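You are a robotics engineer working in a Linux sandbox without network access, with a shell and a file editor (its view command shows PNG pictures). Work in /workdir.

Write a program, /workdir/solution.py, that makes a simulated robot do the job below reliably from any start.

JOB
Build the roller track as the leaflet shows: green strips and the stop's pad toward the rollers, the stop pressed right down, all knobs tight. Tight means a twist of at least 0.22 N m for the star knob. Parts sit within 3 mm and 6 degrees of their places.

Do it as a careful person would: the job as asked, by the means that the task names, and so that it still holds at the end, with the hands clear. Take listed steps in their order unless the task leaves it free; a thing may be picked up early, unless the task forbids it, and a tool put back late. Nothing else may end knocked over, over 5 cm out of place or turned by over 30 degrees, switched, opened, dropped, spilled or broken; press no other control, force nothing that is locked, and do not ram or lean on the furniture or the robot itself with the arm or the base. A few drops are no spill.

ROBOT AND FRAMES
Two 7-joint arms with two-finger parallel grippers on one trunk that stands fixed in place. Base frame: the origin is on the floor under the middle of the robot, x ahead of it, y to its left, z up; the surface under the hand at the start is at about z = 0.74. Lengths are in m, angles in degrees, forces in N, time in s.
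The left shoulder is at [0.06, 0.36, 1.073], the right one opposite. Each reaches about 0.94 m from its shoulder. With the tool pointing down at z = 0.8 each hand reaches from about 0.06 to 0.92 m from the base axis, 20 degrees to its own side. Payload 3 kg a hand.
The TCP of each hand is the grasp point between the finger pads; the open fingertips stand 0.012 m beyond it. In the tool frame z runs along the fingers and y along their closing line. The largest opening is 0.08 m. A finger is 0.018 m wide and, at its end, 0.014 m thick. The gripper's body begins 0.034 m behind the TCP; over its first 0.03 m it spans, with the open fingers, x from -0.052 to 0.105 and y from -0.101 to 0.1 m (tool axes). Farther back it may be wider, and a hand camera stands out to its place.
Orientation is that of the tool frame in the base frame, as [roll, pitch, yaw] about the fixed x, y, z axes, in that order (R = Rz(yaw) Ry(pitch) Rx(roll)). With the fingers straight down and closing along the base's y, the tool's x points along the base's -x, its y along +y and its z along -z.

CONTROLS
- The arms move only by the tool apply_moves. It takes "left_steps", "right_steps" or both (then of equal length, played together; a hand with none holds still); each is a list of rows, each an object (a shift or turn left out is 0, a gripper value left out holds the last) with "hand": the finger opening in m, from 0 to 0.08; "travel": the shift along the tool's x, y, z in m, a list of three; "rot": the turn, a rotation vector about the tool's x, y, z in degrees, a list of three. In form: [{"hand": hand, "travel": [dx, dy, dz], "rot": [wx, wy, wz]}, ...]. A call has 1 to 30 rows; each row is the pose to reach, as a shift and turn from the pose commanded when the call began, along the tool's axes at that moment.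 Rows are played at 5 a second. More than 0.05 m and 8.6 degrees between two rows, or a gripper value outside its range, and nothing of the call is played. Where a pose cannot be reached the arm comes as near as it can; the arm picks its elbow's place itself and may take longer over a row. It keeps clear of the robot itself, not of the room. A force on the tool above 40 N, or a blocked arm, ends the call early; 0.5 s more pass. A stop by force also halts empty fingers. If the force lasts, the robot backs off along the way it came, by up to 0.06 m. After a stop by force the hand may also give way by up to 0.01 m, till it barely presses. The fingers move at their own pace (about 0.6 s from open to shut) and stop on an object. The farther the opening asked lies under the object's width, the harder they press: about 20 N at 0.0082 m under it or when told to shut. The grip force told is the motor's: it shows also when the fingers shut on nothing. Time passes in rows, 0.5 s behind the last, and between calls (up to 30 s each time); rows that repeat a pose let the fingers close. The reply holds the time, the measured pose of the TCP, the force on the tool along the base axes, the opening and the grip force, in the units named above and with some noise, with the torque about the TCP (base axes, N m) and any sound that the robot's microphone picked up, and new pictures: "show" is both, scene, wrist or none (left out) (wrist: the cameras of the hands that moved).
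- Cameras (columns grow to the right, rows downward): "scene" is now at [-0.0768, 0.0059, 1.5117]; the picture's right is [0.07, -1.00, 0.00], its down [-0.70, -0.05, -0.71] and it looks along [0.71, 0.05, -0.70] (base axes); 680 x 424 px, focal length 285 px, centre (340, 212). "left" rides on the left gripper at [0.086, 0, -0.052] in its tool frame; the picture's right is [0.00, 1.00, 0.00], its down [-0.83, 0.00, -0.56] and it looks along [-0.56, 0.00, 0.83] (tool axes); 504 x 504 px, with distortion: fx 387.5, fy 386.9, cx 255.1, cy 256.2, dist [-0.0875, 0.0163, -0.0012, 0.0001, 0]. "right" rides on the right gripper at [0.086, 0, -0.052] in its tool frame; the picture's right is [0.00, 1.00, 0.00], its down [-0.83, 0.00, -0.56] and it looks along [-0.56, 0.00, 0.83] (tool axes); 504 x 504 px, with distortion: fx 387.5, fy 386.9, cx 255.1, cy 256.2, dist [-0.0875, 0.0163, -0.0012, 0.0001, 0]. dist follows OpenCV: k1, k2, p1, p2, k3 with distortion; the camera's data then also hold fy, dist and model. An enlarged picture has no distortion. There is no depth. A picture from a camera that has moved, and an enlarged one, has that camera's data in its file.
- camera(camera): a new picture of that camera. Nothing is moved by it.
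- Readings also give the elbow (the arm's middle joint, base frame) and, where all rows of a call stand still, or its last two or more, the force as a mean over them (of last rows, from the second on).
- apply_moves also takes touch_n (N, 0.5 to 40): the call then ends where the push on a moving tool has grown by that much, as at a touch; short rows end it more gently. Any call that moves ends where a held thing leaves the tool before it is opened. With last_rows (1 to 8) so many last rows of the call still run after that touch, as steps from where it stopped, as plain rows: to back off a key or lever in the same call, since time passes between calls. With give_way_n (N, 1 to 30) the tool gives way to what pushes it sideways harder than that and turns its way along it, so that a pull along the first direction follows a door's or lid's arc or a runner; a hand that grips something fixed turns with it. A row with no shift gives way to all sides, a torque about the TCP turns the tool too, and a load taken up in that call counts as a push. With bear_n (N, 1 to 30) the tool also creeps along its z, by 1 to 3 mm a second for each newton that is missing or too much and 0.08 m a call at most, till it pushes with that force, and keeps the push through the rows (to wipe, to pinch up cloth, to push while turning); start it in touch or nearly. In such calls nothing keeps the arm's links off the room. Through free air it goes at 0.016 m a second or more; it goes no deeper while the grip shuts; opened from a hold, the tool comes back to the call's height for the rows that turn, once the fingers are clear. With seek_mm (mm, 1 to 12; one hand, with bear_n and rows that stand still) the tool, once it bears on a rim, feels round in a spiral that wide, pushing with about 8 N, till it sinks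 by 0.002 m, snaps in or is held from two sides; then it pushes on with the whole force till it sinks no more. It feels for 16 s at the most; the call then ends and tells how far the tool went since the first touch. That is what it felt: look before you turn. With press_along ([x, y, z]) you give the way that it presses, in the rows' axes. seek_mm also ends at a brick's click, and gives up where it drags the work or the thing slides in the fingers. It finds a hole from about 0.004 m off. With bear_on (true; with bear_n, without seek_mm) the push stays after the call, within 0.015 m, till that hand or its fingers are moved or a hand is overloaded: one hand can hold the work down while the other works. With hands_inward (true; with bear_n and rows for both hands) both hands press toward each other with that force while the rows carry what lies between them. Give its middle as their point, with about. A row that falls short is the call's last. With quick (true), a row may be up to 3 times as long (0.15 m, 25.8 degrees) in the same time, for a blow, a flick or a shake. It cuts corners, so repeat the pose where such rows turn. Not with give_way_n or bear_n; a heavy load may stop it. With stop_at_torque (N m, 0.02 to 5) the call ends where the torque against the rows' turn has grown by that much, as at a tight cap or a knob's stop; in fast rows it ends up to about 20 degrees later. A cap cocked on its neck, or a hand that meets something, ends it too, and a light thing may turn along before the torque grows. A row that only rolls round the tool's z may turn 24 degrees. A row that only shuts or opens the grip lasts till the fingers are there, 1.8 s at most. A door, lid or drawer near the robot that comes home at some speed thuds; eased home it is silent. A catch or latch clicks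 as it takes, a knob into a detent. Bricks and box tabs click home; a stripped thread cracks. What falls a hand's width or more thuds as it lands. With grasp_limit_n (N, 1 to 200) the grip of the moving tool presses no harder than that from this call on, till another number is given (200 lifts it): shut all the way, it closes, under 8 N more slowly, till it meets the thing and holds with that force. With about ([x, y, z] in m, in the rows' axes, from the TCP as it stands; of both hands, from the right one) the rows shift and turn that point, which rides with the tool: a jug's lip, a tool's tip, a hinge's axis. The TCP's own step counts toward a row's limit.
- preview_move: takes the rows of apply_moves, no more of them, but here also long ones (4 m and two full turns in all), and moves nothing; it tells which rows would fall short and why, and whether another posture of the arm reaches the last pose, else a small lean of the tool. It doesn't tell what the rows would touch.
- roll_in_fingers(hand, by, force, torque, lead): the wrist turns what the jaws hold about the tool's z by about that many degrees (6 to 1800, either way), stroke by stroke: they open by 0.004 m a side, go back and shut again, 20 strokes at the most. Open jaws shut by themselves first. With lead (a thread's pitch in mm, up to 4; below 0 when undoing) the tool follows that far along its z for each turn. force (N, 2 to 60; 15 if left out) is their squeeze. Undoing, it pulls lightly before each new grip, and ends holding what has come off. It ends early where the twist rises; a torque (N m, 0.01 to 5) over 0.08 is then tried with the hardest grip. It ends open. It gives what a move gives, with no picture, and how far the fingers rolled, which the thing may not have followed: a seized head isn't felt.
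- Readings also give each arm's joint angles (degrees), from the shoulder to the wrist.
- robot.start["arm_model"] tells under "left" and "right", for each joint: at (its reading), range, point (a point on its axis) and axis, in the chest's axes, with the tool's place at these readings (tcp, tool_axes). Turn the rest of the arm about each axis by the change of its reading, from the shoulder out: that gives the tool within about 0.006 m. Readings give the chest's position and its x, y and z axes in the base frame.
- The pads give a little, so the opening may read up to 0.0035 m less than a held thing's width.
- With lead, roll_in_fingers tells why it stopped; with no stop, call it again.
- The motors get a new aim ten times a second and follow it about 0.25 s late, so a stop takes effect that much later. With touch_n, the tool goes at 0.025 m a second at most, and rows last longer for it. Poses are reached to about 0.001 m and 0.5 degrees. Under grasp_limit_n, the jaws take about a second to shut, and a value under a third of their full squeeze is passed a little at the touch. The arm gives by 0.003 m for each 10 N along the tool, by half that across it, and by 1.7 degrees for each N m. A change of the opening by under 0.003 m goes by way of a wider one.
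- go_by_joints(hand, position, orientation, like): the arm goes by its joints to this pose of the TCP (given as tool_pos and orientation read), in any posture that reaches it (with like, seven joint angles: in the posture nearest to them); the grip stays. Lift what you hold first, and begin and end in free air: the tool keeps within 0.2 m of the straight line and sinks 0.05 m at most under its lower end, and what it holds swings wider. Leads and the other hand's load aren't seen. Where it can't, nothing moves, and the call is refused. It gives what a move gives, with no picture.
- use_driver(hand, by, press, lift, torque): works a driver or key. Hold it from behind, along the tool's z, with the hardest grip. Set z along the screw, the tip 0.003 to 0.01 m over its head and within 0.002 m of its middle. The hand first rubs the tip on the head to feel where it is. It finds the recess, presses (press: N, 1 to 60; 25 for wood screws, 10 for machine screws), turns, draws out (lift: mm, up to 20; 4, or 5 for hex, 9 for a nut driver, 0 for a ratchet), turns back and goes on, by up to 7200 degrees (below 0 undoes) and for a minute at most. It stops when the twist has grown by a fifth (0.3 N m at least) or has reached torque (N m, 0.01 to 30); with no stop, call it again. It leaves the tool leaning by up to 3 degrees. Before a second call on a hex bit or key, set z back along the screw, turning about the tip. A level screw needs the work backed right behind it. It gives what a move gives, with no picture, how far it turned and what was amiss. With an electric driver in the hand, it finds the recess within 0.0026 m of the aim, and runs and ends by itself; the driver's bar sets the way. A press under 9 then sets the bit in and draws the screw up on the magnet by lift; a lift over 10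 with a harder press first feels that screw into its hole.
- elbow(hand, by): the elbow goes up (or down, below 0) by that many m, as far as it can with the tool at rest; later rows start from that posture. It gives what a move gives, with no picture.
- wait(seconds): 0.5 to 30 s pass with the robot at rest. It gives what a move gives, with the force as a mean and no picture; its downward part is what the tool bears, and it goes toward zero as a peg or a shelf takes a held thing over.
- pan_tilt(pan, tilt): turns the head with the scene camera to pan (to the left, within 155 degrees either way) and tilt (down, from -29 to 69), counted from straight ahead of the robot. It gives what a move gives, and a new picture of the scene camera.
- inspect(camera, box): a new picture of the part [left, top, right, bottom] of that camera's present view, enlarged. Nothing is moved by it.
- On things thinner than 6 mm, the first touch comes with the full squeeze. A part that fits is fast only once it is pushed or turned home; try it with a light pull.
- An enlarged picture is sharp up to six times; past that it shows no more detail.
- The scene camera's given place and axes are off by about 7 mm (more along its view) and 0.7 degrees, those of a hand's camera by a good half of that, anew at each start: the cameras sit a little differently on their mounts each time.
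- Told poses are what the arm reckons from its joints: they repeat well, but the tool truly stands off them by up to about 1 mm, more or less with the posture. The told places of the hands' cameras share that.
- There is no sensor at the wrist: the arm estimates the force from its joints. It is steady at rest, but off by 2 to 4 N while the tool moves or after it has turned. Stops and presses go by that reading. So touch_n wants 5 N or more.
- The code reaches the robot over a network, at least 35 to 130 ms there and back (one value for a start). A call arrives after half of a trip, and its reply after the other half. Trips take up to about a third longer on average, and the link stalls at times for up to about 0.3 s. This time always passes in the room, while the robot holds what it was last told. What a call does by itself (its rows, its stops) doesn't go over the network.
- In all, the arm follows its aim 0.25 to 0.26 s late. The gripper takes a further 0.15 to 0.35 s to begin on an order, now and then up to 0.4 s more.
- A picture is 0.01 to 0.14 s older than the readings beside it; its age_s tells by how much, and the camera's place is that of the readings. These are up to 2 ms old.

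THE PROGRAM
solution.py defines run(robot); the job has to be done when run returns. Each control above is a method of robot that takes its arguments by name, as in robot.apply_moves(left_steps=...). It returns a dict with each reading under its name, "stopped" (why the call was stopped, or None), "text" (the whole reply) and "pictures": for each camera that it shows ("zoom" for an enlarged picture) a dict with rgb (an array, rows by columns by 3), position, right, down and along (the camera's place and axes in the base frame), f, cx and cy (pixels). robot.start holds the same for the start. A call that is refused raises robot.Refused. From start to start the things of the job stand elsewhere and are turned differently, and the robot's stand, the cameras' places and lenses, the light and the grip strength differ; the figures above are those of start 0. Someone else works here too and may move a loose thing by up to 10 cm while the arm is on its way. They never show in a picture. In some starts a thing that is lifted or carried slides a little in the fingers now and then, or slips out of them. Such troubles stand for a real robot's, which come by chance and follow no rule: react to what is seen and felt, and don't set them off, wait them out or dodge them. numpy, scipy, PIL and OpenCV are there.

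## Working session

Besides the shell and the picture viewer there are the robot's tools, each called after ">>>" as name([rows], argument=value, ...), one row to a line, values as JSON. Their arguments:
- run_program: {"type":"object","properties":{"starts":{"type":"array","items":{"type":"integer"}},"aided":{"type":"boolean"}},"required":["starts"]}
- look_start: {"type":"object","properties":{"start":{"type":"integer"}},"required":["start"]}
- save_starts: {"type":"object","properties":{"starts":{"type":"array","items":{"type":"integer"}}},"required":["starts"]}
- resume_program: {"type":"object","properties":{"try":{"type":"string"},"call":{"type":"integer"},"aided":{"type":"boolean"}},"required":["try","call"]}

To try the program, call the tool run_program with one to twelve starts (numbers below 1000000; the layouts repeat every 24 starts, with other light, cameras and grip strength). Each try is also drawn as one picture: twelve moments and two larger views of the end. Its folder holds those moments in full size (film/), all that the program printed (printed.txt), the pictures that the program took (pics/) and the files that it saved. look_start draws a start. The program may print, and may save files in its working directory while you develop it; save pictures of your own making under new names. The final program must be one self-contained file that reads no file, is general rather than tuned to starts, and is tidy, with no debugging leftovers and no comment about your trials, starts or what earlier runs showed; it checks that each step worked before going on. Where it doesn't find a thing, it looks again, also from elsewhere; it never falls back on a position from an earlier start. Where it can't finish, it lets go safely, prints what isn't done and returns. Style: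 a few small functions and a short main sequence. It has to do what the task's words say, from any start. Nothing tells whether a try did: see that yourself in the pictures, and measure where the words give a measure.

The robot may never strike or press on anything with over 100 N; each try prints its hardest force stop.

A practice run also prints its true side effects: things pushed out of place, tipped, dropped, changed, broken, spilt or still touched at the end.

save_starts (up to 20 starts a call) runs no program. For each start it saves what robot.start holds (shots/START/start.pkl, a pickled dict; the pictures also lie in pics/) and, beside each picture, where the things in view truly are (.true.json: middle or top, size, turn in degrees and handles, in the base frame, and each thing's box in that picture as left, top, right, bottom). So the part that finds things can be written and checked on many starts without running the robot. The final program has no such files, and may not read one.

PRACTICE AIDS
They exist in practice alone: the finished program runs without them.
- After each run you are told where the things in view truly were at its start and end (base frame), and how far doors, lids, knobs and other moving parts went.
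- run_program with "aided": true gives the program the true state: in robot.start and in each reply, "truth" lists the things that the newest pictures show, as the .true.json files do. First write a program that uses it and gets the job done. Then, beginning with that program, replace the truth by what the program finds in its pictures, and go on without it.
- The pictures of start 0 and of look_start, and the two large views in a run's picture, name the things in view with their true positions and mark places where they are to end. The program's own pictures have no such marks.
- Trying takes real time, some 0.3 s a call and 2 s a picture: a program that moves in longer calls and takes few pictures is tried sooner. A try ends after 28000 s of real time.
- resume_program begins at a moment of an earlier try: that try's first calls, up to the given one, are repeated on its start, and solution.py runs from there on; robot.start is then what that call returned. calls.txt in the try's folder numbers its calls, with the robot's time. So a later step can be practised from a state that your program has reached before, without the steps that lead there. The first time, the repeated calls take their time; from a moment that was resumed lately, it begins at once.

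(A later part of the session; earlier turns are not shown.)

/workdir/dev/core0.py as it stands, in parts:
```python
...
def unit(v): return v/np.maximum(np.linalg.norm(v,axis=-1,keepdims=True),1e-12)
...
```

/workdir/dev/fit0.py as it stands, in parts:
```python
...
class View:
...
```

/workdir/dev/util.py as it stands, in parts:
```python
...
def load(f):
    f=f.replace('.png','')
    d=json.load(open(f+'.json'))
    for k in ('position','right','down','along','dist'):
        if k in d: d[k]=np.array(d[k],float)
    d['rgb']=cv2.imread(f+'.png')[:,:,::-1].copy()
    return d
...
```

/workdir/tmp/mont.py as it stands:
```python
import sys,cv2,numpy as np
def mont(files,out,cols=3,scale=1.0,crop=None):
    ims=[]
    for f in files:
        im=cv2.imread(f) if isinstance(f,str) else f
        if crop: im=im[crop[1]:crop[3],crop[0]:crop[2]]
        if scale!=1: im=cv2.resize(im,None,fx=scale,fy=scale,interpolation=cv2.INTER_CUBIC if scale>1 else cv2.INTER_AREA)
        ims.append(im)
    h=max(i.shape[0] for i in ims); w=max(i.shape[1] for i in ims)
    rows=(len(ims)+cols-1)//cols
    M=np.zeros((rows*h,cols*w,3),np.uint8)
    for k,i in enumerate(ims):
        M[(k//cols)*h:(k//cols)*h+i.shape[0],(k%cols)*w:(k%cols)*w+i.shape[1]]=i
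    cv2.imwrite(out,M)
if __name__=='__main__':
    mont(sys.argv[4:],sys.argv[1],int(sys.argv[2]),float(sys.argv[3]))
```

View /workdir/tmp/a.png

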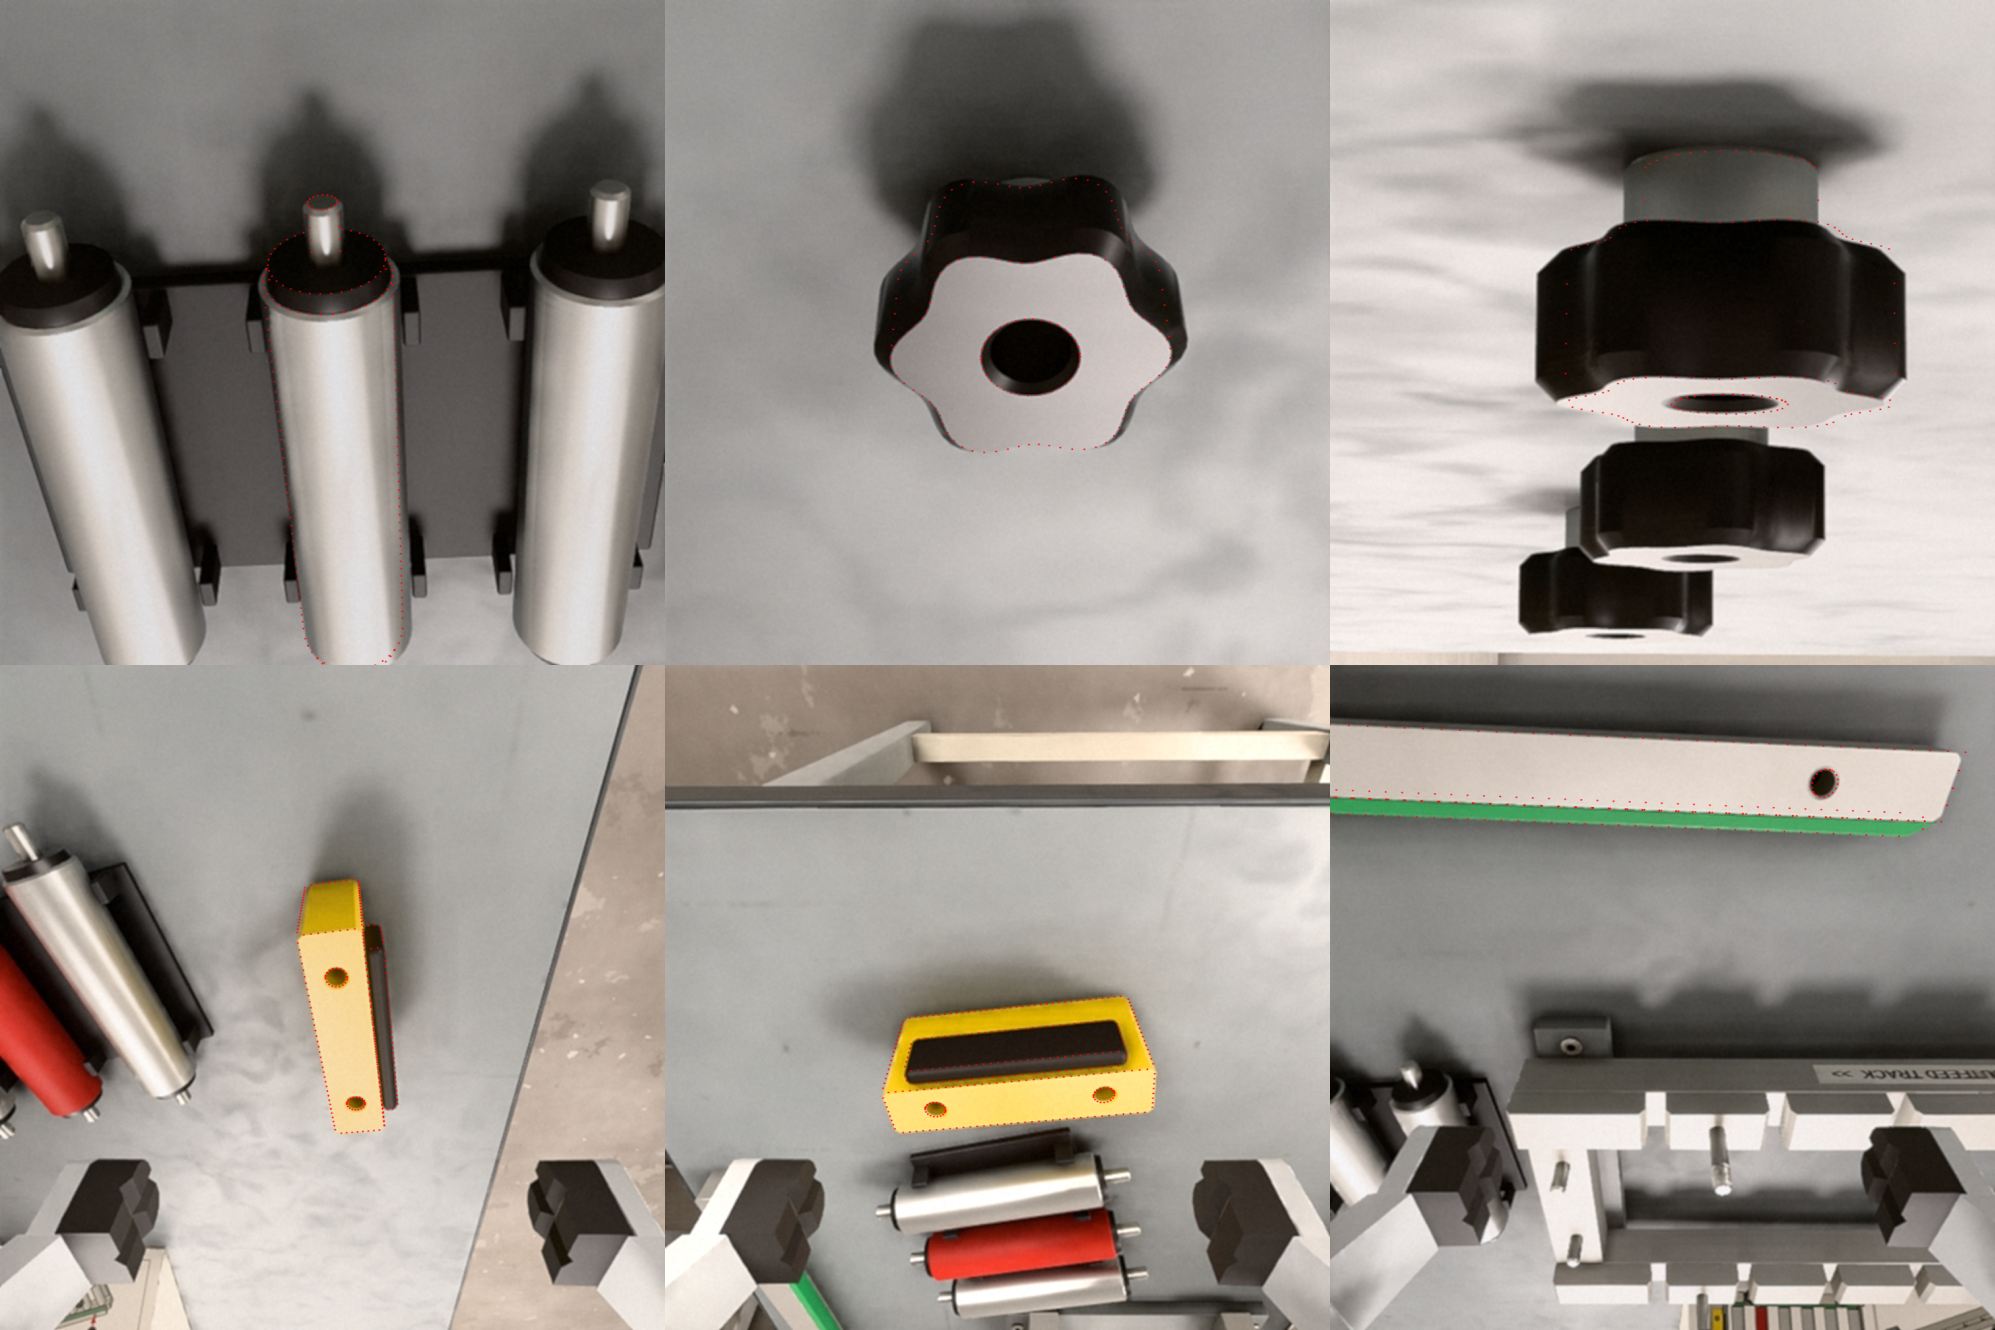

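```bash
cd /workdir; cat > dev/leaf.py <<'E'
from core0 import *
sift=cv2.SIFT_create(contrastThreshold=0.01)
def rays(v,uv):
    K=np.array([[v.f[0],0,v.c[0]],[0,v.f[1],v.c[1]],[0,0,1]]); x=cv2.undistortPoints(uv.reshape(-1,1,2),K,v.dist)[:,0]
    return unit(np.c_[x,np.ones(len(x))]@v.T[:3,:3].T)
for d in ['runs/005_start0']+sorted(glob.glob('runs/006_*')):
    pts=[]
    for side in ('left','right'):
        vs=[View(load(f)) for f in sorted(glob.glob(f'{d}/pics/*_{side}.png'))]
        kd=[sift.detectAndCompute(cv2.resize(v.rgb,None,fx=2,fy=2),None) for v in vs]
        for i in range(len(vs)):
            for j in range(i):
                m=[a for a,b in cv2.BFMatcher().knnMatch(kd[i][1],kd[j][1],k=2) if a.distance<.75*b.distance]
                if not m: continue
                A=rays(vs[i],np.array([kd[i][0][a.queryIdx].pt for a in m])/2-.25);B=rays(vs[j],np.array([kd[j][0][a.trainIdx].pt for a in m])/2-.25)
                for a,b in zip(A,B):
                    p,q=vs[i].T[:3,3],vs[j].T[:3,3]; t=np.linalg.lstsq(np.c_[a,-b],q-p,rcond=None)[0]; X=p+a*t[0]
                    if np.linalg.norm(X-q-b*t[1])<.002 and a@b<.99 and .93<X[0]<1.15 and .75<X[2]<1.1: pts.append(X)
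    P=np.array(pts)
    if len(P)<8: print(d,len(P)); continue
    c=least_squares(lambda c:c[0]+c[1]*P[:,1]+c[2]*(P[:,2]-.74)-P[:,0],[.96,0,.3],loss='cauchy',f_scale=.002).x
    print(d,len(P),c,np.degrees(np.arctan(c[1:])),P.min(0),P.max(0))
E
python3 dev/leaf.py
```

```text
runs/005_start0 1375 [0.964  0.0411 0.4838] [ 2.3542 25.8183] [ 0.9319 -0.0993  0.75  ] [1.0388 0.3044 0.8929]
runs/006_start11 1206 [ 0.9669 -0.073   0.5547] [-4.1754 29.0184] [ 0.9372 -0.2504  0.7501] [1.067  0.174  0.8971]
runs/006_start4 1365 [ 0.9719 -0.1082  0.5826] [-6.1758 30.2271] [ 0.938  -0.1596  0.7501] [1.0802 0.2383 0.8866]
runs/006_start6 758 [0.9658 0.0421 0.6021] [ 2.4092 31.051 ] [ 0.9325 -0.2344  0.7507] [1.0515 0.1717 0.877 ]
runs/006_start8 1192 [0.9699 0.0106 0.5724] [ 0.6054 29.788 ] [ 0.9317 -0.2112  0.7503] [1.0735 0.1891 0.8965]
```

```bash
cd /workdir; cat > dev/base2.py <<'E'
import numpy as np, cv2, pickle, os
from scipy.spatial.transform import Rotation
np.set_printoptions(precision=4,suppress=True,linewidth=220)
def log(*a):
    with open('log.txt','a') as f: print(*a,file=f)
def pose(shift=(0,0,0),turn=(0,0,0)):
    T=np.eye(4);T[:3,:3]=Rotation.from_rotvec(turn,degrees=True).as_matrix();T[:3,3]=shift;return T
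def parts(T): return T[:3,3].copy(),Rotation.from_matrix(T[:3,:3]).as_rotvec(degrees=True)
inv=np.linalg.inv; norm=np.linalg.norm
def grip(p,az=0,lean=0,roll=0): return pose(p,(0,0,az))@pose(turn=(0,-lean,0))@pose(turn=(180+roll,0,0))
def up(T,h): return pose((0,0,h))@T
def play(plan,step=0.045,turn=8.0,hold=0,width=None,**kw):
    legs=[]
    for h,goals in plan.items():
        way=[h.pose]+list(goals)
        legs.append([(a,b[:3,3]-a[:3,3],parts(b@inv(a))[1]) for a,b in zip(way,way[1:])])
    counts=np.max([[int(np.ceil(max(1,norm(d)/step,norm(w)/turn))) for a,d,w in l] for l in legs],0)
    paths=[]
    for l in legs:
        p=[]
        for (a,d,w),n in zip(l,counts):
            for k in range(1,n+1):
                T=pose(turn=w*k/n)@a; T[:3,3]=a[:3,3]+d*k/n; p.append(T)
        paths.append(p+p[-1:]*hold)
    for i in range(0,len(paths[0]),30):
        args={}
        for h,p in zip(plan,paths):
            base=h.pose if i==0 else p[i-1]
            rows=[parts(inv(base)@T) for T in p[i:i+30]]
            args[h.side+'_steps']=[dict(travel=d.tolist(),rot=w.tolist(),**({} if width is None else dict(hand=width))) for d,w in rows]
        r=h.robot.apply_moves(**args,**kw)
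        for h,p in zip(plan,paths): h.note(r,p[-1])
        if r['stopped']: break
    return r
class Hand:
    def __init__(s,robot,side):
        s.robot,s.side=robot,side; s.sign=1 if side=='left' else -1; s.note(robot.start if 'time' in robot.start else robot.wait(seconds=.5))
    def note(s,r,goal=None):
        s.r=r; g=lambda k:r[f'{s.side}_{k}']
        s.pose=pose(g('tool_pos'),Rotation.from_euler('xyz',g('orientation'),degrees=True).as_rotvec(degrees=True))
        s.width=g('width'); s.force=np.array(g('wrist_force')); s.torque=np.array(g('ft_torque')); s.q=np.array(g('joint angles'))
        e='' if goal is None else f'err {((s.pose-goal)[:3,3]*1000).round(1)} {parts(s.pose@inv(goal))[1].round(1)}'
        extra={k:v for k,v in r.items() if not k.startswith(('left_','right_','chest','head','time','text','pictures','truth','stopped')) and 'joints allow' not in k}
        log(s.side[0],r['time'],s.pose[:3,3],e,'F',s.force,'M',s.torque,'w',s.width,g('grip_force'),'q',s.q.round().astype(int),r['stopped'] or '',extra or '')
        return r
    def move(s,*goals,**kw): return play({s:goals or [s.pose]},**kw)
    def preview(s,*goals):
        rows=[parts(inv(s.pose)@T) for T in goals]
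        return s.robot.preview_move(**{s.side+'_steps':[dict(travel=d.tolist(),rot=w.tolist()) for d,w in rows]})['text']
    def pic(s,box=None):
        if box is None: return s.robot.camera(camera=s.side)['pictures'][s.side]
        return s.robot.inspect(camera=s.side,box=box)['pictures']['zoom']
E
cat dev/base2.py > solution.py; cat >> solution.py <<'E'
def run(robot):
    L,R=Hand(robot,'left'),Hand(robot,'right')
    for h in (R,L):
        s=h.sign
        h.move(grip((.62,s*.33,1.0),90*s),grip((.68,s*.3,.98),0,0),grip((.75,s*.3,.95),0,30))
    for h,p,az in ((L,(.845,.357,.76),-26),(L,(.72,.378,.76),-26),(L,(.72,.222,.76),26),(R,(.85,-.37,.76),16),(R,(.71,-.38,.76),16),(L,(.802,-.072,.783),0),(L,(.81,-.072,.783),0),(R,(.827,.04,.783),0),(R,(.941,-.35,.757),20),(R,(.941,-.35,.757),-30)):
        log(h.side,p,az,h.preview(grip(p,az,30)))
    T=grip((.827,-.016,.83),0,30)
    R.move(up(T,.05),T,show='wrist')
    for k in range(4): R.move(T)
    R.move(); R.move(hold=3)
    for d in ((.0005,0,0),(.0005,0,0),(.0005,0,0),(-.0005,0,0),(-.0005,0,0),(0,.0005,0),(0,.0005,0),(0,-.0005,0),(0,0,-.005),(0,0,-.005),(0,0,.01)): R.move(pose(d)@R.pose)
    for h,y in ((R,-.1),(L,.124)):
        s=h.sign
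        h.move(grip((.85,y,.88),-15*s,45))
        for az in (15,0,-10,-15,-20,0,15,30,35,40,45,50,15): h.move(grip((.906,y,.842),-az*s,45),show='wrist' if az==15 else 'none')
        h.move(grip((.75,s*.3,.95),0,30))
E
```

```text
(no output)
```

>>> run_program(starts=[0], aided=true)

```text
start 0: the program ran to its end; ended at 69 s after 60 calls; force stops 0; side effects: none; picture: runs/007_start0/film.png
truly, at the start (base frame, m): steel roller middle [0.714, 0.352, 0.76], turned -75.0 degrees; steel roller middle [0.743, 0.24, 0.76], turned -75.0 degrees; steel roller middle [0.813, -0.245, 0.76], turned -86.0 degrees; steel roller middle [0.817, -0.303, 0.76], turned -86.0 degrees; brake roller middle [0.729, 0.296, 0.76], turned -75.0 degrees; steel roller middle [0.82, -0.361, 0.76], turned -86.0 degrees; guide rail middle [0.554, 0.192, 0.75], turned -85.0 degrees; guide rail middle [0.606, -0.182, 0.75], turned -92.0 degrees; star knob middle [0.702, -0.508, 0.751], turned -118.0 degrees; star knob middle [0.66, -0.434, 0.751], turned -118.0 degrees; star knob middle [0.783, -0.434, 0.751], turned -103.0 degrees; star knob middle [0.901, -0.448, 0.751], turned -125.0 degrees; end stop middle [0.723, 0.467, 0.766], turned -83.0 degrees; roller cradle middle [0.729, 0.296, 0.749], turned -75.0 degrees; roller cradle middle [0.817, -0.303, 0.749], turned -86.0 degrees
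truly, at the end (base frame, m): steel roller middle [0.714, 0.352, 0.76], turned -75.0 degrees; steel roller middle [0.743, 0.24, 0.76], turned -75.0 degrees; steel roller middle [0.813, -0.245, 0.76], turned -86.0 degrees; steel roller middle [0.817, -0.303, 0.76], turned -86.0 degrees; brake roller middle [0.729, 0.296, 0.76], turned -75.0 degrees; steel roller middle [0.82, -0.361, 0.76], turned -86.0 degrees; guide rail middle [0.554, 0.192, 0.75], turned -85.0 degrees; guide rail middle [0.606, -0.182, 0.75], turned -92.0 degrees; star knob middle [0.702, -0.508, 0.751], turned -118.0 degrees; star knob middle [0.66, -0.434, 0.751], turned -118.0 degrees; star knob middle [0.783, -0.434, 0.751], turned -103.0 degrees; star knob middle [0.901, -0.448, 0.751], turned -125.0 degrees; end stop middle [0.723, 0.467, 0.766], turned -83.0 degrees; roller cradle middle [0.729, 0.296, 0.749], turned -75.0 degrees; roller cradle middle [0.817, -0.303, 0.749], turned -86.0 degrees; leaflet middle [1.064, 0.1, 0.873], turned -93.0 degrees
```

```bash
cd /workdir; D=$(ls -d runs/* | tail -1); sed -e 's/  */ /g; s/ w 0.0801 0.[0-9]//' $D/log.txt;  python3 tmp/mont.py tmp/a.png 3 1 $(ls $D/pics/*.png | tail -5 | sed -n '1p;2p;4p')
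```

```text
l 0.0 [0.5624 0.3397 1.0298] F [0. 0. 0.] M [0. 0. 0.] q [ -1 -5 3 131 0 54 2] {'arm_model': {'left': {'at': [-0.86, -4.86, 3.13, 130.72, 0.32, 54.14, 1.92], 'range': [[-164.0, 164.0], [-99.0, 99.0], [-164.0, 164.0], [6.0, 174.0], [-164.0, 164.0], [-33.0, 179.0], [-209.0, 119.0]], 'point': [[0.06, 0.36, 0.0], [0.06, 0.36, 0.0], [0.0332, 0.3596, 0.3149], [0.1154, 0.3563, 0.3218], [0.4746, 0.3429, 0.1637], [0.4746, 0.3429, 0.1637], [0.5626, 0.3397, 0.0567]], 'axis': [[0.0, 0.0, -1.0], [-0.0151, 0.9999, 0.0], [0.0847, 0.0013, -0.9964], [0.0394, 0.9992, 0.0046], [-0.8099, 0.0292, 0.5858], [0.0361, 0.9994, 0.0001], [0.0, -0.0001, 1.0]], 'slides': [False, False, False, False, False, False, False], 'tcp': [0.5626, 0.3397, -0.0433], 'tool_axes': [[-1.0, 0.0027, 0.0], [0.0027, 1.0, 0.0001], [0.0, 0.0001, -1.0]]}, 'right': {'at': [5.22, 4.08, 2.46, 110.33, -0.18, 65.57, 7.8], 'range': [[-164.0, 164.0], [-99.0, 99.0], [-164.0, 164.0], [6.0, 174.0], [-164.0, 164.0], [-33.0, 179.0], [-209.0, 119.0]], 'point': [[0.06, -0.36, 0.0], [0.06, -0.36, 0.0], [0.0824, -0.358, 0.3152], [0.1639, -0.347, 0.3093], [0.5442, -0.2955, 0.2258], [0.5442, -0.2955, 0.2258], [0.6315, -0.2836, 0.1188]], 'axis': [[0.0, 0.0, 1.0], [-0.091, 0.9958, 0.0], [0.0708, 0.0065, 0.9975], [-0.1335, 0.991, 0.003], [0.9023, 0.1228, -0.4132], [-0.1348, 0.9909, 0.0002], [0.0004, 0.0003, -1.0]], 'slides': [False, False, False, False, False, False, False], 'tcp': [0.6315, -0.2835, 0.0188], 'tool_axes': [[-1.0, 0.001, -0.0004], [0.001, 1.0, 0.0003], [0.0004, 0.0003, -1.0]]}}}
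r 0.0 [ 0.6317 -0.2836 1.0918] F [0. 0. 0.] M [0. 0. 0.] q [ 5 4 2 110 0 66 8] {'arm_model': {'left': {'at': [-0.86, -4.86, 3.13, 130.72, 0.32, 54.14, 1.92], 'range': [[-164.0, 164.0], [-99.0, 99.0], [-164.0, 164.0], [6.0, 174.0], [-164.0, 164.0], [-33.0, 179.0], [-209.0, 119.0]], 'point': [[0.06, 0.36, 0.0], [0.06, 0.36, 0.0], [0.0332, 0.3596, 0.3149], [0.1154, 0.3563, 0.3218], [0.4746, 0.3429, 0.1637], [0.4746, 0.3429, 0.1637], [0.5626, 0.3397, 0.0567]], 'axis': [[0.0, 0.0, -1.0], [-0.0151, 0.9999, 0.0], [0.0847, 0.0013, -0.9964], [0.0394, 0.9992, 0.0046], [-0.8099, 0.0292, 0.5858], [0.0361, 0.9994, 0.0001], [0.0, -0.0001, 1.0]], 'slides': [False, False, False, False, False, False, False], 'tcp': [0.5626, 0.3397, -0.0433], 'tool_axes': [[-1.0, 0.0027, 0.0], [0.0027, 1.0, 0.0001], [0.0, 0.0001, -1.0]]}, 'right': {'at': [5.22, 4.08, 2.46, 110.33, -0.18, 65.57, 7.8], 'range': [[-164.0, 164.0], [-99.0, 99.0], [-164.0, 164.0], [6.0, 174.0], [-164.0, 164.0], [-33.0, 179.0], [-209.0, 119.0]], 'point': [[0.06, -0.36, 0.0], [0.06, -0.36, 0.0], [0.0824, -0.358, 0.3152], [0.1639, -0.347, 0.3093], [0.5442, -0.2955, 0.2258], [0.5442, -0.2955, 0.2258], [0.6315, -0.2836, 0.1188]], 'axis': [[0.0, 0.0, 1.0], [-0.091, 0.9958, 0.0], [0.0708, 0.0065, 0.9975], [-0.1335, 0.991, 0.003], [0.9023, 0.1228, -0.4132], [-0.1348, 0.9909, 0.0002], [0.0004, 0.0003, -1.0]], 'slides': [False, False, False, False, False, False, False], 'tcp': [0.6315, -0.2835, 0.0188], 'tool_axes': [[-1.0, 0.001, -0.0004], [0.001, 1.0, 0.0003], [0.0004, 0.0003, -1.0]]}}}
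r 6.2 [ 0.7497 -0.299 0.9503] err [-0.3 1. 0.3] [-0.2 0.1 0.1] F [0.5 2.3 3.5] M [0.09 0.36 0.14] q [ -1 24 5 116 -19 11 -160] 
l 12.6 [0.75 0.2999 0.9498] err [ 0. -0.1 -0.2] [ 0.2 -0.1 -0.1] F [-2.6 0. 0.1] M [-0.26 -0.76 0.3 ] q [ -1 24 5 116 -19 11 -160] 
left (0.845, 0.357, 0.76) -26 every row is in reach
left (0.72, 0.378, 0.76) -26 every row is in reach
left (0.72, 0.222, 0.76) 26 every row is in reach
right (0.85, -0.37, 0.76) 16 every row is in reach
right (0.71, -0.38, 0.76) 16 every row is in reach
left (0.802, -0.072, 0.783) 0 every row is in reach
left (0.81, -0.072, 0.783) 0 every row is in reach
right (0.827, 0.04, 0.783) 0 every row is in reach
right (0.941, -0.35, 0.757) 20 right hand would fall short: row 1 (row 1: the arm is stretched; short by 0.01 m and 1.0 degrees; no clear posture reaches the last pose from here)
right (0.941, -0.35, 0.757) -30 right hand would fall short: row 1 (row 1: the arm is stretched; short by 0.016 m and 2.0 degrees; no clear posture reaches the last pose from here)
r 16.4 [ 0.8282 -0.0165 0.8311] err [ 1.2 -0.5 1.1] [ 0.3 -0. -0.1] F [0.5 0.9 2.6] M [0.06 0.66 0.22] q [ 27 62 -3 66 -22 26 -136] 
r 17.3 [ 0.8269 -0.0164 0.8299] err [-0.1 -0.4 -0.1] [ 0. -0. -0.1] F [2.1 0.7 2.9] M [0.22 0.72 0.14] q [ 27 62 -4 66 -22 26 -136] 
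r 18.1 [ 0.8266 -0.016 0.8301] err [-0.4 0. 0.1] [-0.3 -0.1 -0.1] F [1. 1.1 2.2] M [0.23 0.58 0.16] q [ 27 62 -4 66 -22 27 -136] 
r 18.9 [ 0.8267 -0.0165 0.8301] err [-0.3 -0.5 0.1] [0.3 0. 0.4] F [0. 0.9 2. ] M [0.11 0.32 0.17] q [ 27 62 -3 66 -22 26 -137] 
r 19.8 [ 0.8266 -0.0147 0.8303] err [-0.4 1.3 0.3] [-0.2 -0.1 -0. ] F [0.6 1.6 2. ] M [0.11 0.4 0.13] q [ 27 62 -4 66 -22 27 -136] 
r 20.6 [ 0.8269 -0.0152 0.8304] err [ 0.3 -0.5 0.1] [-0.1 -0. -0.1] F [0.3 2.1 1.8] M [0.12 0.37 0.23] q [ 27 62 -4 66 -22 27 -136] 
r 22.0 [ 0.8268 -0.0152 0.8303] err [-0.1 0. -0.1] [0. 0. 0.] F [0.1 2. 2.4] M [0.09 0.35 0.21] q [ 27 62 -4 66 -22 27 -136] 
r 22.9 [ 0.8276 -0.0152 0.829 ] err [ 0.3 0. -1.3] [0. 0. 0.] F [0.5 2. 3.4] M [-0.02 0.39 0.17] q [ 27 62 -4 65 -22 27 -136] 
r 23.7 [ 0.8275 -0.0152 0.8291] err [-0.6 0. 0.1] [0. 0. 0.] F [0.4 2. 3.4] M [0.08 0.39 0.16] q [ 27 62 -4 65 -22 27 -136] 
r 24.5 [ 0.8286 -0.0152 0.8288] err [ 0.6 0. -0.3] [-0. 0.1 0. ] F [-0.9 1.5 2.9] M [0.08 0.35 0.12] q [ 27 63 -4 65 -22 27 -136] 
r 25.4 [ 0.8286 -0.0151 0.8292] err [0.5 0.1 0.4] [ 0. -0.1 -0. ] F [-0.7 1.9 3.4] M [0.06 0.36 0.13] q [ 27 63 -4 65 -22 27 -136] 
r 26.2 [ 0.8277 -0.015 0.8295] err [-0.4 0.1 0.3] [0.1 0. 0.1] F [1.2 1.9 2.6] M [0.07 0.53 0.14] q [ 27 62 -4 65 -22 27 -136] 
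r 27.0 [ 0.8278 -0.015 0.8295] err [ 0.1 -0.5 0. ] [-0.1 -0. -0.1] F [1.5 2.2 2.9] M [0.09 0.59 0.09] q [ 27 62 -4 65 -22 27 -136] 
r 27.8 [ 0.8278 -0.0139 0.8296] err [0. 0.6 0.1] [0. 0. 0.] F [1.7 1.1 2.8] M [0.14 0.71 0.25] q [ 27 62 -4 65 -22 27 -136] 
r 28.6 [ 0.8275 -0.0148 0.8294] err [-0.3 -0.4 -0.2] [0. 0. 0.] F [1.4 1.9 3.3] M [0.18 0.6 0.21] q [ 27 62 -4 65 -22 27 -136] 
r 29.5 [ 0.8278 -0.0148 0.8248] err [0.3 0. 0.4] [0. 0. 0.] F [0.3 2.1 2.6] M [0.21 0.46 0.16] q [ 27 63 -4 65 -22 27 -136] 
r 30.3 [ 0.8279 -0.0148 0.8198] err [0.1 0. 0. ] [0. 0. 0.] F [0.9 3. 3.6] M [-0.01 0.53 0.05] q [ 27 64 -4 65 -22 26 -136] 
r 31.1 [ 0.8274 -0.0147 0.8295] err [-0.5 0.1 -0.3] [-0. 0.1 0. ] F [-0.4 2.2 2.7] M [0.15 0.5 0.15] q [ 27 62 -3 65 -22 27 -136] 
r 32.4 [ 0.8489 -0.1 0.8803] err [-1.1 0. 0.3] [ 0.2 0.1 -0.1] F [0.5 1.6 2. ] M [0.17 0.56 0.17] q [ 16 54 -1 82 -32 -1 -148] 
r 33.4 [ 0.9071 -0.1002 0.8438] err [ 1.1 -0.2 1.8] [ 0. -0.1 -0.1] F [0.8 0.8 2.9] M [0.23 0.47 0.24] q [ 10 71 8 56 -30 9 -157] 
r 35.2 [ 0.9058 -0.1011 0.8395] err [-0.2 -1.1 -2.5] [-0.1 -0. 0.2] F [0.3 1.4 2.4] M [0.25 0.44 0.07] q [ 22 71 -11 56 -25 13 -135] 
r 36.2 [ 0.9067 -0.1001 0.8422] err [ 0.7 -0.1 0.2] [-0. 0.2 -0.2] F [ 0.3 -0.6 1.7] M [0.49 0.58 0.29] q [ 27 72 -18 52 -24 21 -123] 
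r 37.8 [ 0.9056 -0.0989 0.8424] err [-0.4 1.1 0.4] [-0.1 -0.4 0.1] F [2.4 0.8 1.6] M [0.34 0.53 0.02] q [ 29 74 -21 50 -24 24 -117] 
r 38.6 [ 0.9056 -0.1001 0.8415] err [-0.4 -0.1 -0.5] [ 0.4 0.2 -0.3] F [0.7 1.3 2. ] M [0.35 0.61 0.08] q [ 30 76 -22 46 -22 30 -113] 
r 39.9 [ 0.9067 -0.0998 0.843 ] err [0.7 0.2 1. ] [-0.3 -0.1 0. ] F [0.9 0.4 1.4] M [0.33 0.42 0.14] q [ 22 71 -11 55 -26 13 -134] 
r 41.6 [ 0.9059 -0.0992 0.842 ] err [-0.1 0.8 0. ] [0.3 0.2 0.3] F [ 0.6 -0.1 2.5] M [0.35 0.42 0.23] q [ 11 71 8 57 -28 8 -159] 
r 42.8 [ 0.906 -0.1006 0.8416] err [ 0. -0.6 -0.4] [-0.4 -0.1 0.1] F [0.9 0.6 2. ] M [0.28 0.44 0.27] q [ -1 75 29 56 -30 11 -186] 
r 44.4 [ 0.9055 -0.1 0.8413] err [-0.5 0. -0.7] [ 0.2 -0.1 -0.2] F [1.6 2.2 1. ] M [0.17 0.52 0.07] q [ -4 77 36 55 -30 14 -195] 
r 45.4 [ 0.9066 -0.1001 0.8429] err [ 0.6 -0.1 0.9] [-0. 0.1 0.1] F [0.5 1.4 1.8] M [0.2 0.4 0.21] q [ -6 80 42 54 -29 18 -205] 
r 46.3 [ 0.906 -0.1 0.8421] err [0. 0. 0.1] [-0.2 0.1 -0.1] F [0. 1.7 2.3] M [-0.05 0.25 0.2 ] q [ -9 84 52 51 -36 23 -210] 
r 47.4 [ 0.9035 -0.0996 0.842 ] err [-2.5 0.4 0. ] [-0.2 0.1 -0.2] F [1.8 1.2 1.7] M [0.13 0.38 0.3 ] q [ -15 99 82 47 -71 36 -209] 
r 49.2 [ 0.9087 -0.1004 0.8413] err [ 2.7 -0.4 -0.7] [ 0.3 -0.1 0.2] F [1.3 0.1 1.5] M [0.17 0.42 0.25] q [ -6 82 45 50 -80 22 -142] 
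r 51.3 [ 0.7495 -0.3001 0.9491] err [-0.5 -0.1 -0.9] [ 0.3 -0.2 0.1] F [0.7 1.3 3.2] M [0.22 0.64 0.23] q [ -44 37 51 110 -68 26 -129] 
l 53.0 [0.8507 0.1247 0.8801] err [0.7 0.7 0.1] [0.1 0.2 0.5] F [-2.5 0.9 0.5] M [-0.23 -0.79 0.31] q [ 14 53 -1 84 -27 -2 -153] 
l 54.2 [0.9061 0.123 0.8423] err [ 0.1 -1. 0.3] [-0.3 -0.1 -0.2] F [-2. -1.3 -0.2] M [-0.09 -0.8 0.35] q [ 10 69 7 61 -22 5 -164] 
l 55.2 [0.9059 0.1254 0.8417] err [-0.1 1.4 -0.3] [ 0. 0.3 -0.2] F [-3.8 1. -1.7] M [-0.18 -1.23 0.2 ] q [ 23 69 -14 60 -18 10 -140] 
l 56.2 [0.9063 0.1235 0.8427] err [ 0.3 -0.5 0.7] [-0.1 -0.1 -0.1] F [-1.3 0.2 -1. ] M [-0.32 -0.88 0.31] q [ 29 71 -23 58 -17 16 -127] 
l 57.1 [0.9055 0.1232 0.8421] err [-0.5 -0.8 0.1] [0.4 0. 0. ] F [-0.9 -1.1 -0.5] M [-0.08 -0.59 0.29] q [ 31 72 -26 56 -16 21 -121] 
l 57.9 [0.9058 0.1243 0.8416] err [-0.2 0.3 -0.4] [-0.3 -0. 0.4] F [-0.6 0.5 -0.5] M [-0.11 -0.51 0.19] q [ 32 74 -28 53 -15 26 -116] 
l 59.1 [0.9063 0.124 0.8423] err [0.3 0. 0.3] [ 0.1 -0.4 -0.4] F [-1.7 0.1 -1. ] M [-0.14 -0.69 0.41] q [ 23 69 -14 60 -20 9 -139] 
l 60.1 [0.906 0.123 0.8419] err [ 0. -1. -0.1] [0. 0.1 0.3] F [-1.6 1.2 -0.9] M [-0.38 -0.85 0.27] q [ 10 69 6 61 -24 6 -162] 
l 61.1 [0.9057 0.1242 0.8416] err [-0.3 0.2 -0.4] [ 0.1 0.1 -0.1] F [-1.6 0.4 0.1] M [-0.19 -0.83 0.37] q [ -4 74 30 60 -28 10 -189] 
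l 62.1 [0.9062 0.1245 0.8422] err [0.2 0.5 0.2] [0.2 0.1 0.1] F [-2.7 0.7 -0.8] M [-0.15 -0.81 0.52] q [ -7 76 36 59 -28 13 -198] 
l 63.0 [0.9063 0.1238 0.8418] err [ 0.3 -0.2 -0.2] [-0.3 0.1 0.1] F [-2.4 0.4 -0.4] M [-0.04 -0.73 0.51] q [ -10 79 45 57 -32 17 -205] 
l 64.6 [0.9055 0.1229 0.8422] err [-0.5 -1.1 0.2] [ 0. -0.1 -0.1] F [-1.7 1.7 -1.7] M [-0.29 -0.65 0.21] q [ -14 85 57 54 -44 24 -208] 
l 65.5 [0.9058 0.1252 0.8424] err [-0.2 1.2 0.4] [ 0.3 -0. 1. ] F [-2.2 0.7 -1.4] M [-0.06 -0.71 0.53] q [ -18 98 82 50 -72 36 -208] 
l 67.2 [0.9057 0.1234 0.8416] err [-0.3 -0.6 -0.4] [-0.1 -0.3 0.1] F [-1.9 0. -0.9] M [-0.1 -0.73 0.46] q [ -10 79 44 54 -82 21 -139] 
l 69.0 [0.7509 0.2998 0.9499] err [ 0.9 -0.2 -0.1] [-0.3 0. -0.3] F [-0.9 -0.4 0. ] M [-0.02 -0.74 0.13] q [ -46 39 54 110 -69 28 -129] 
```

View /workdir/tmp/a.png

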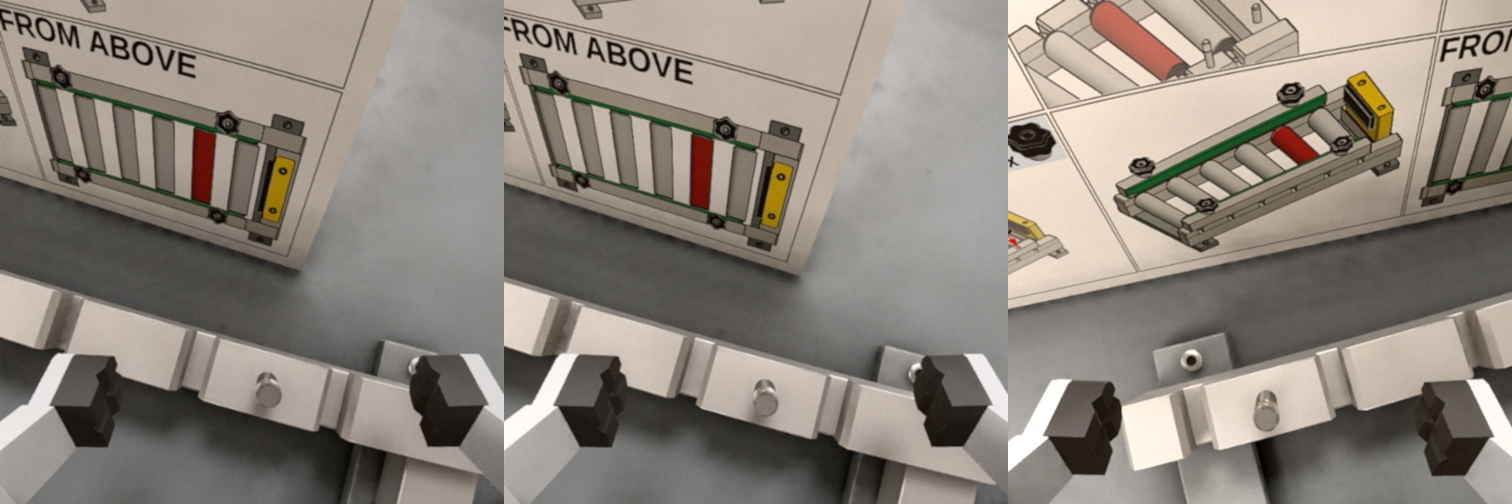

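```bash
cd /workdir && ls . dev tmp runs | head -120 && cat dev/base2.py
```

```text
.:
dev
pics
runs
shots
solution.py
start0
tmp

dev:
base.py
base2.py
cal0.py
core0.py
fit0.py
framedims.py
frames24.py
leaf.py
partdims.py
util.py

runs:
003_start0
004_start0
005_start0
006_start11
006_start4
006_start6
006_start8
007_start0

tmp:
a.png
b.png
frames.npy
lay.txt
mont.py
x5.npy
x5b.npy
import numpy as np, cv2, pickle, os
from scipy.spatial.transform import Rotation
np.set_printoptions(precision=4,suppress=True,linewidth=220)
def log(*a):
    with open('log.txt','a') as f: print(*a,file=f)
def pose(shift=(0,0,0),turn=(0,0,0)):
    T=np.eye(4);T[:3,:3]=Rotation.from_rotvec(turn,degrees=True).as_matrix();T[:3,3]=shift;return T
def parts(T): return T[:3,3].copy(),Rotation.from_matrix(T[:3,:3]).as_rotvec(degrees=True)
inv=np.linalg.inv; norm=np.linalg.norm
def grip(p,az=0,lean=0,roll=0): return pose(p,(0,0,az))@pose(turn=(0,-lean,0))@pose(turn=(180+roll,0,0))
def up(T,h): return pose((0,0,h))@T
def play(plan,step=0.045,turn=8.0,hold=0,width=None,**kw):
    legs=[]
    for h,goals in plan.items():
        way=[h.pose]+list(goals)
        legs.append([(a,b[:3,3]-a[:3,3],parts(b@inv(a))[1]) for a,b in zip(way,way[1:])])
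    counts=np.max([[int(np.ceil(max(1,norm(d)/step,norm(w)/turn))) for a,d,w in l] for l in legs],0)
    paths=[]
    for l in legs:
        p=[]
        for (a,d,w),n in zip(l,counts):
            for k in range(1,n+1):
                T=pose(turn=w*k/n)@a; T[:3,3]=a[:3,3]+d*k/n; p.append(T)
        paths.append(p+p[-1:]*hold)
    for i in range(0,len(paths[0]),30):
        args={}
        for h,p in zip(plan,paths):
            base=h.pose if i==0 else p[i-1]
            rows=[parts(inv(base)@T) for T in p[i:i+30]]
            args[h.side+'_steps']=[dict(travel=d.tolist(),rot=w.tolist(),**({} if width is None else dict(hand=width))) for d,w in rows]
        r=h.robot.apply_moves(**args,**kw)
        for h,p in zip(plan,paths): h.note(r,p[-1])
        if r['stopped']: break
    return r
class Hand:
    def __init__(s,robot,side):
        s.robot,s.side=robot,side; s.sign=1 if side=='left' else -1; s.note(robot.start if 'time' in robot.start else robot.wait(seconds=.5))
    def note(s,r,goal=None):
        s.r=r; g=lambda k:r[f'{s.side}_{k}']
        s.pose=pose(g('tool_pos'),Rotation.from_euler('xyz',g('orientation'),degrees=True).as_rotvec(degrees=True))
        s.width=g('width'); s.force=np.array(g('wrist_force')); s.torque=np.array(g('ft_torque')); s.q=np.array(g('joint angles'))
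        e='' if goal is None else f'err {((s.pose-goal)[:3,3]*1000).round(1)} {parts(s.pose@inv(goal))[1].round(1)}'
        extra={k:v for k,v in r.items() if not k.startswith(('left_','right_','chest','head','time','text','pictures','truth','stopped')) and 'joints allow' not in k}
        log(s.side[0],r['time'],s.pose[:3,3],e,'F',s.force,'M',s.torque,'w',s.width,g('grip_force'),'q',s.q.round().astype(int),r['stopped'] or '',extra or '')
        return r
    def move(s,*goals,**kw): return play({s:goals or [s.pose]},**kw)
    def preview(s,*goals):
        rows=[parts(inv(s.pose)@T) for T in goals]
        return s.robot.preview_move(**{s.side+'_steps':[dict(travel=d.tolist(),rot=w.tolist()) for d,w in rows]})['text']
    def pic(s,box=None):
        if box is None: return s.robot.camera(camera=s.side)['pictures'][s.side]
        return s.robot.inspect(camera=s.side,box=box)['pictures']['zoom']
```

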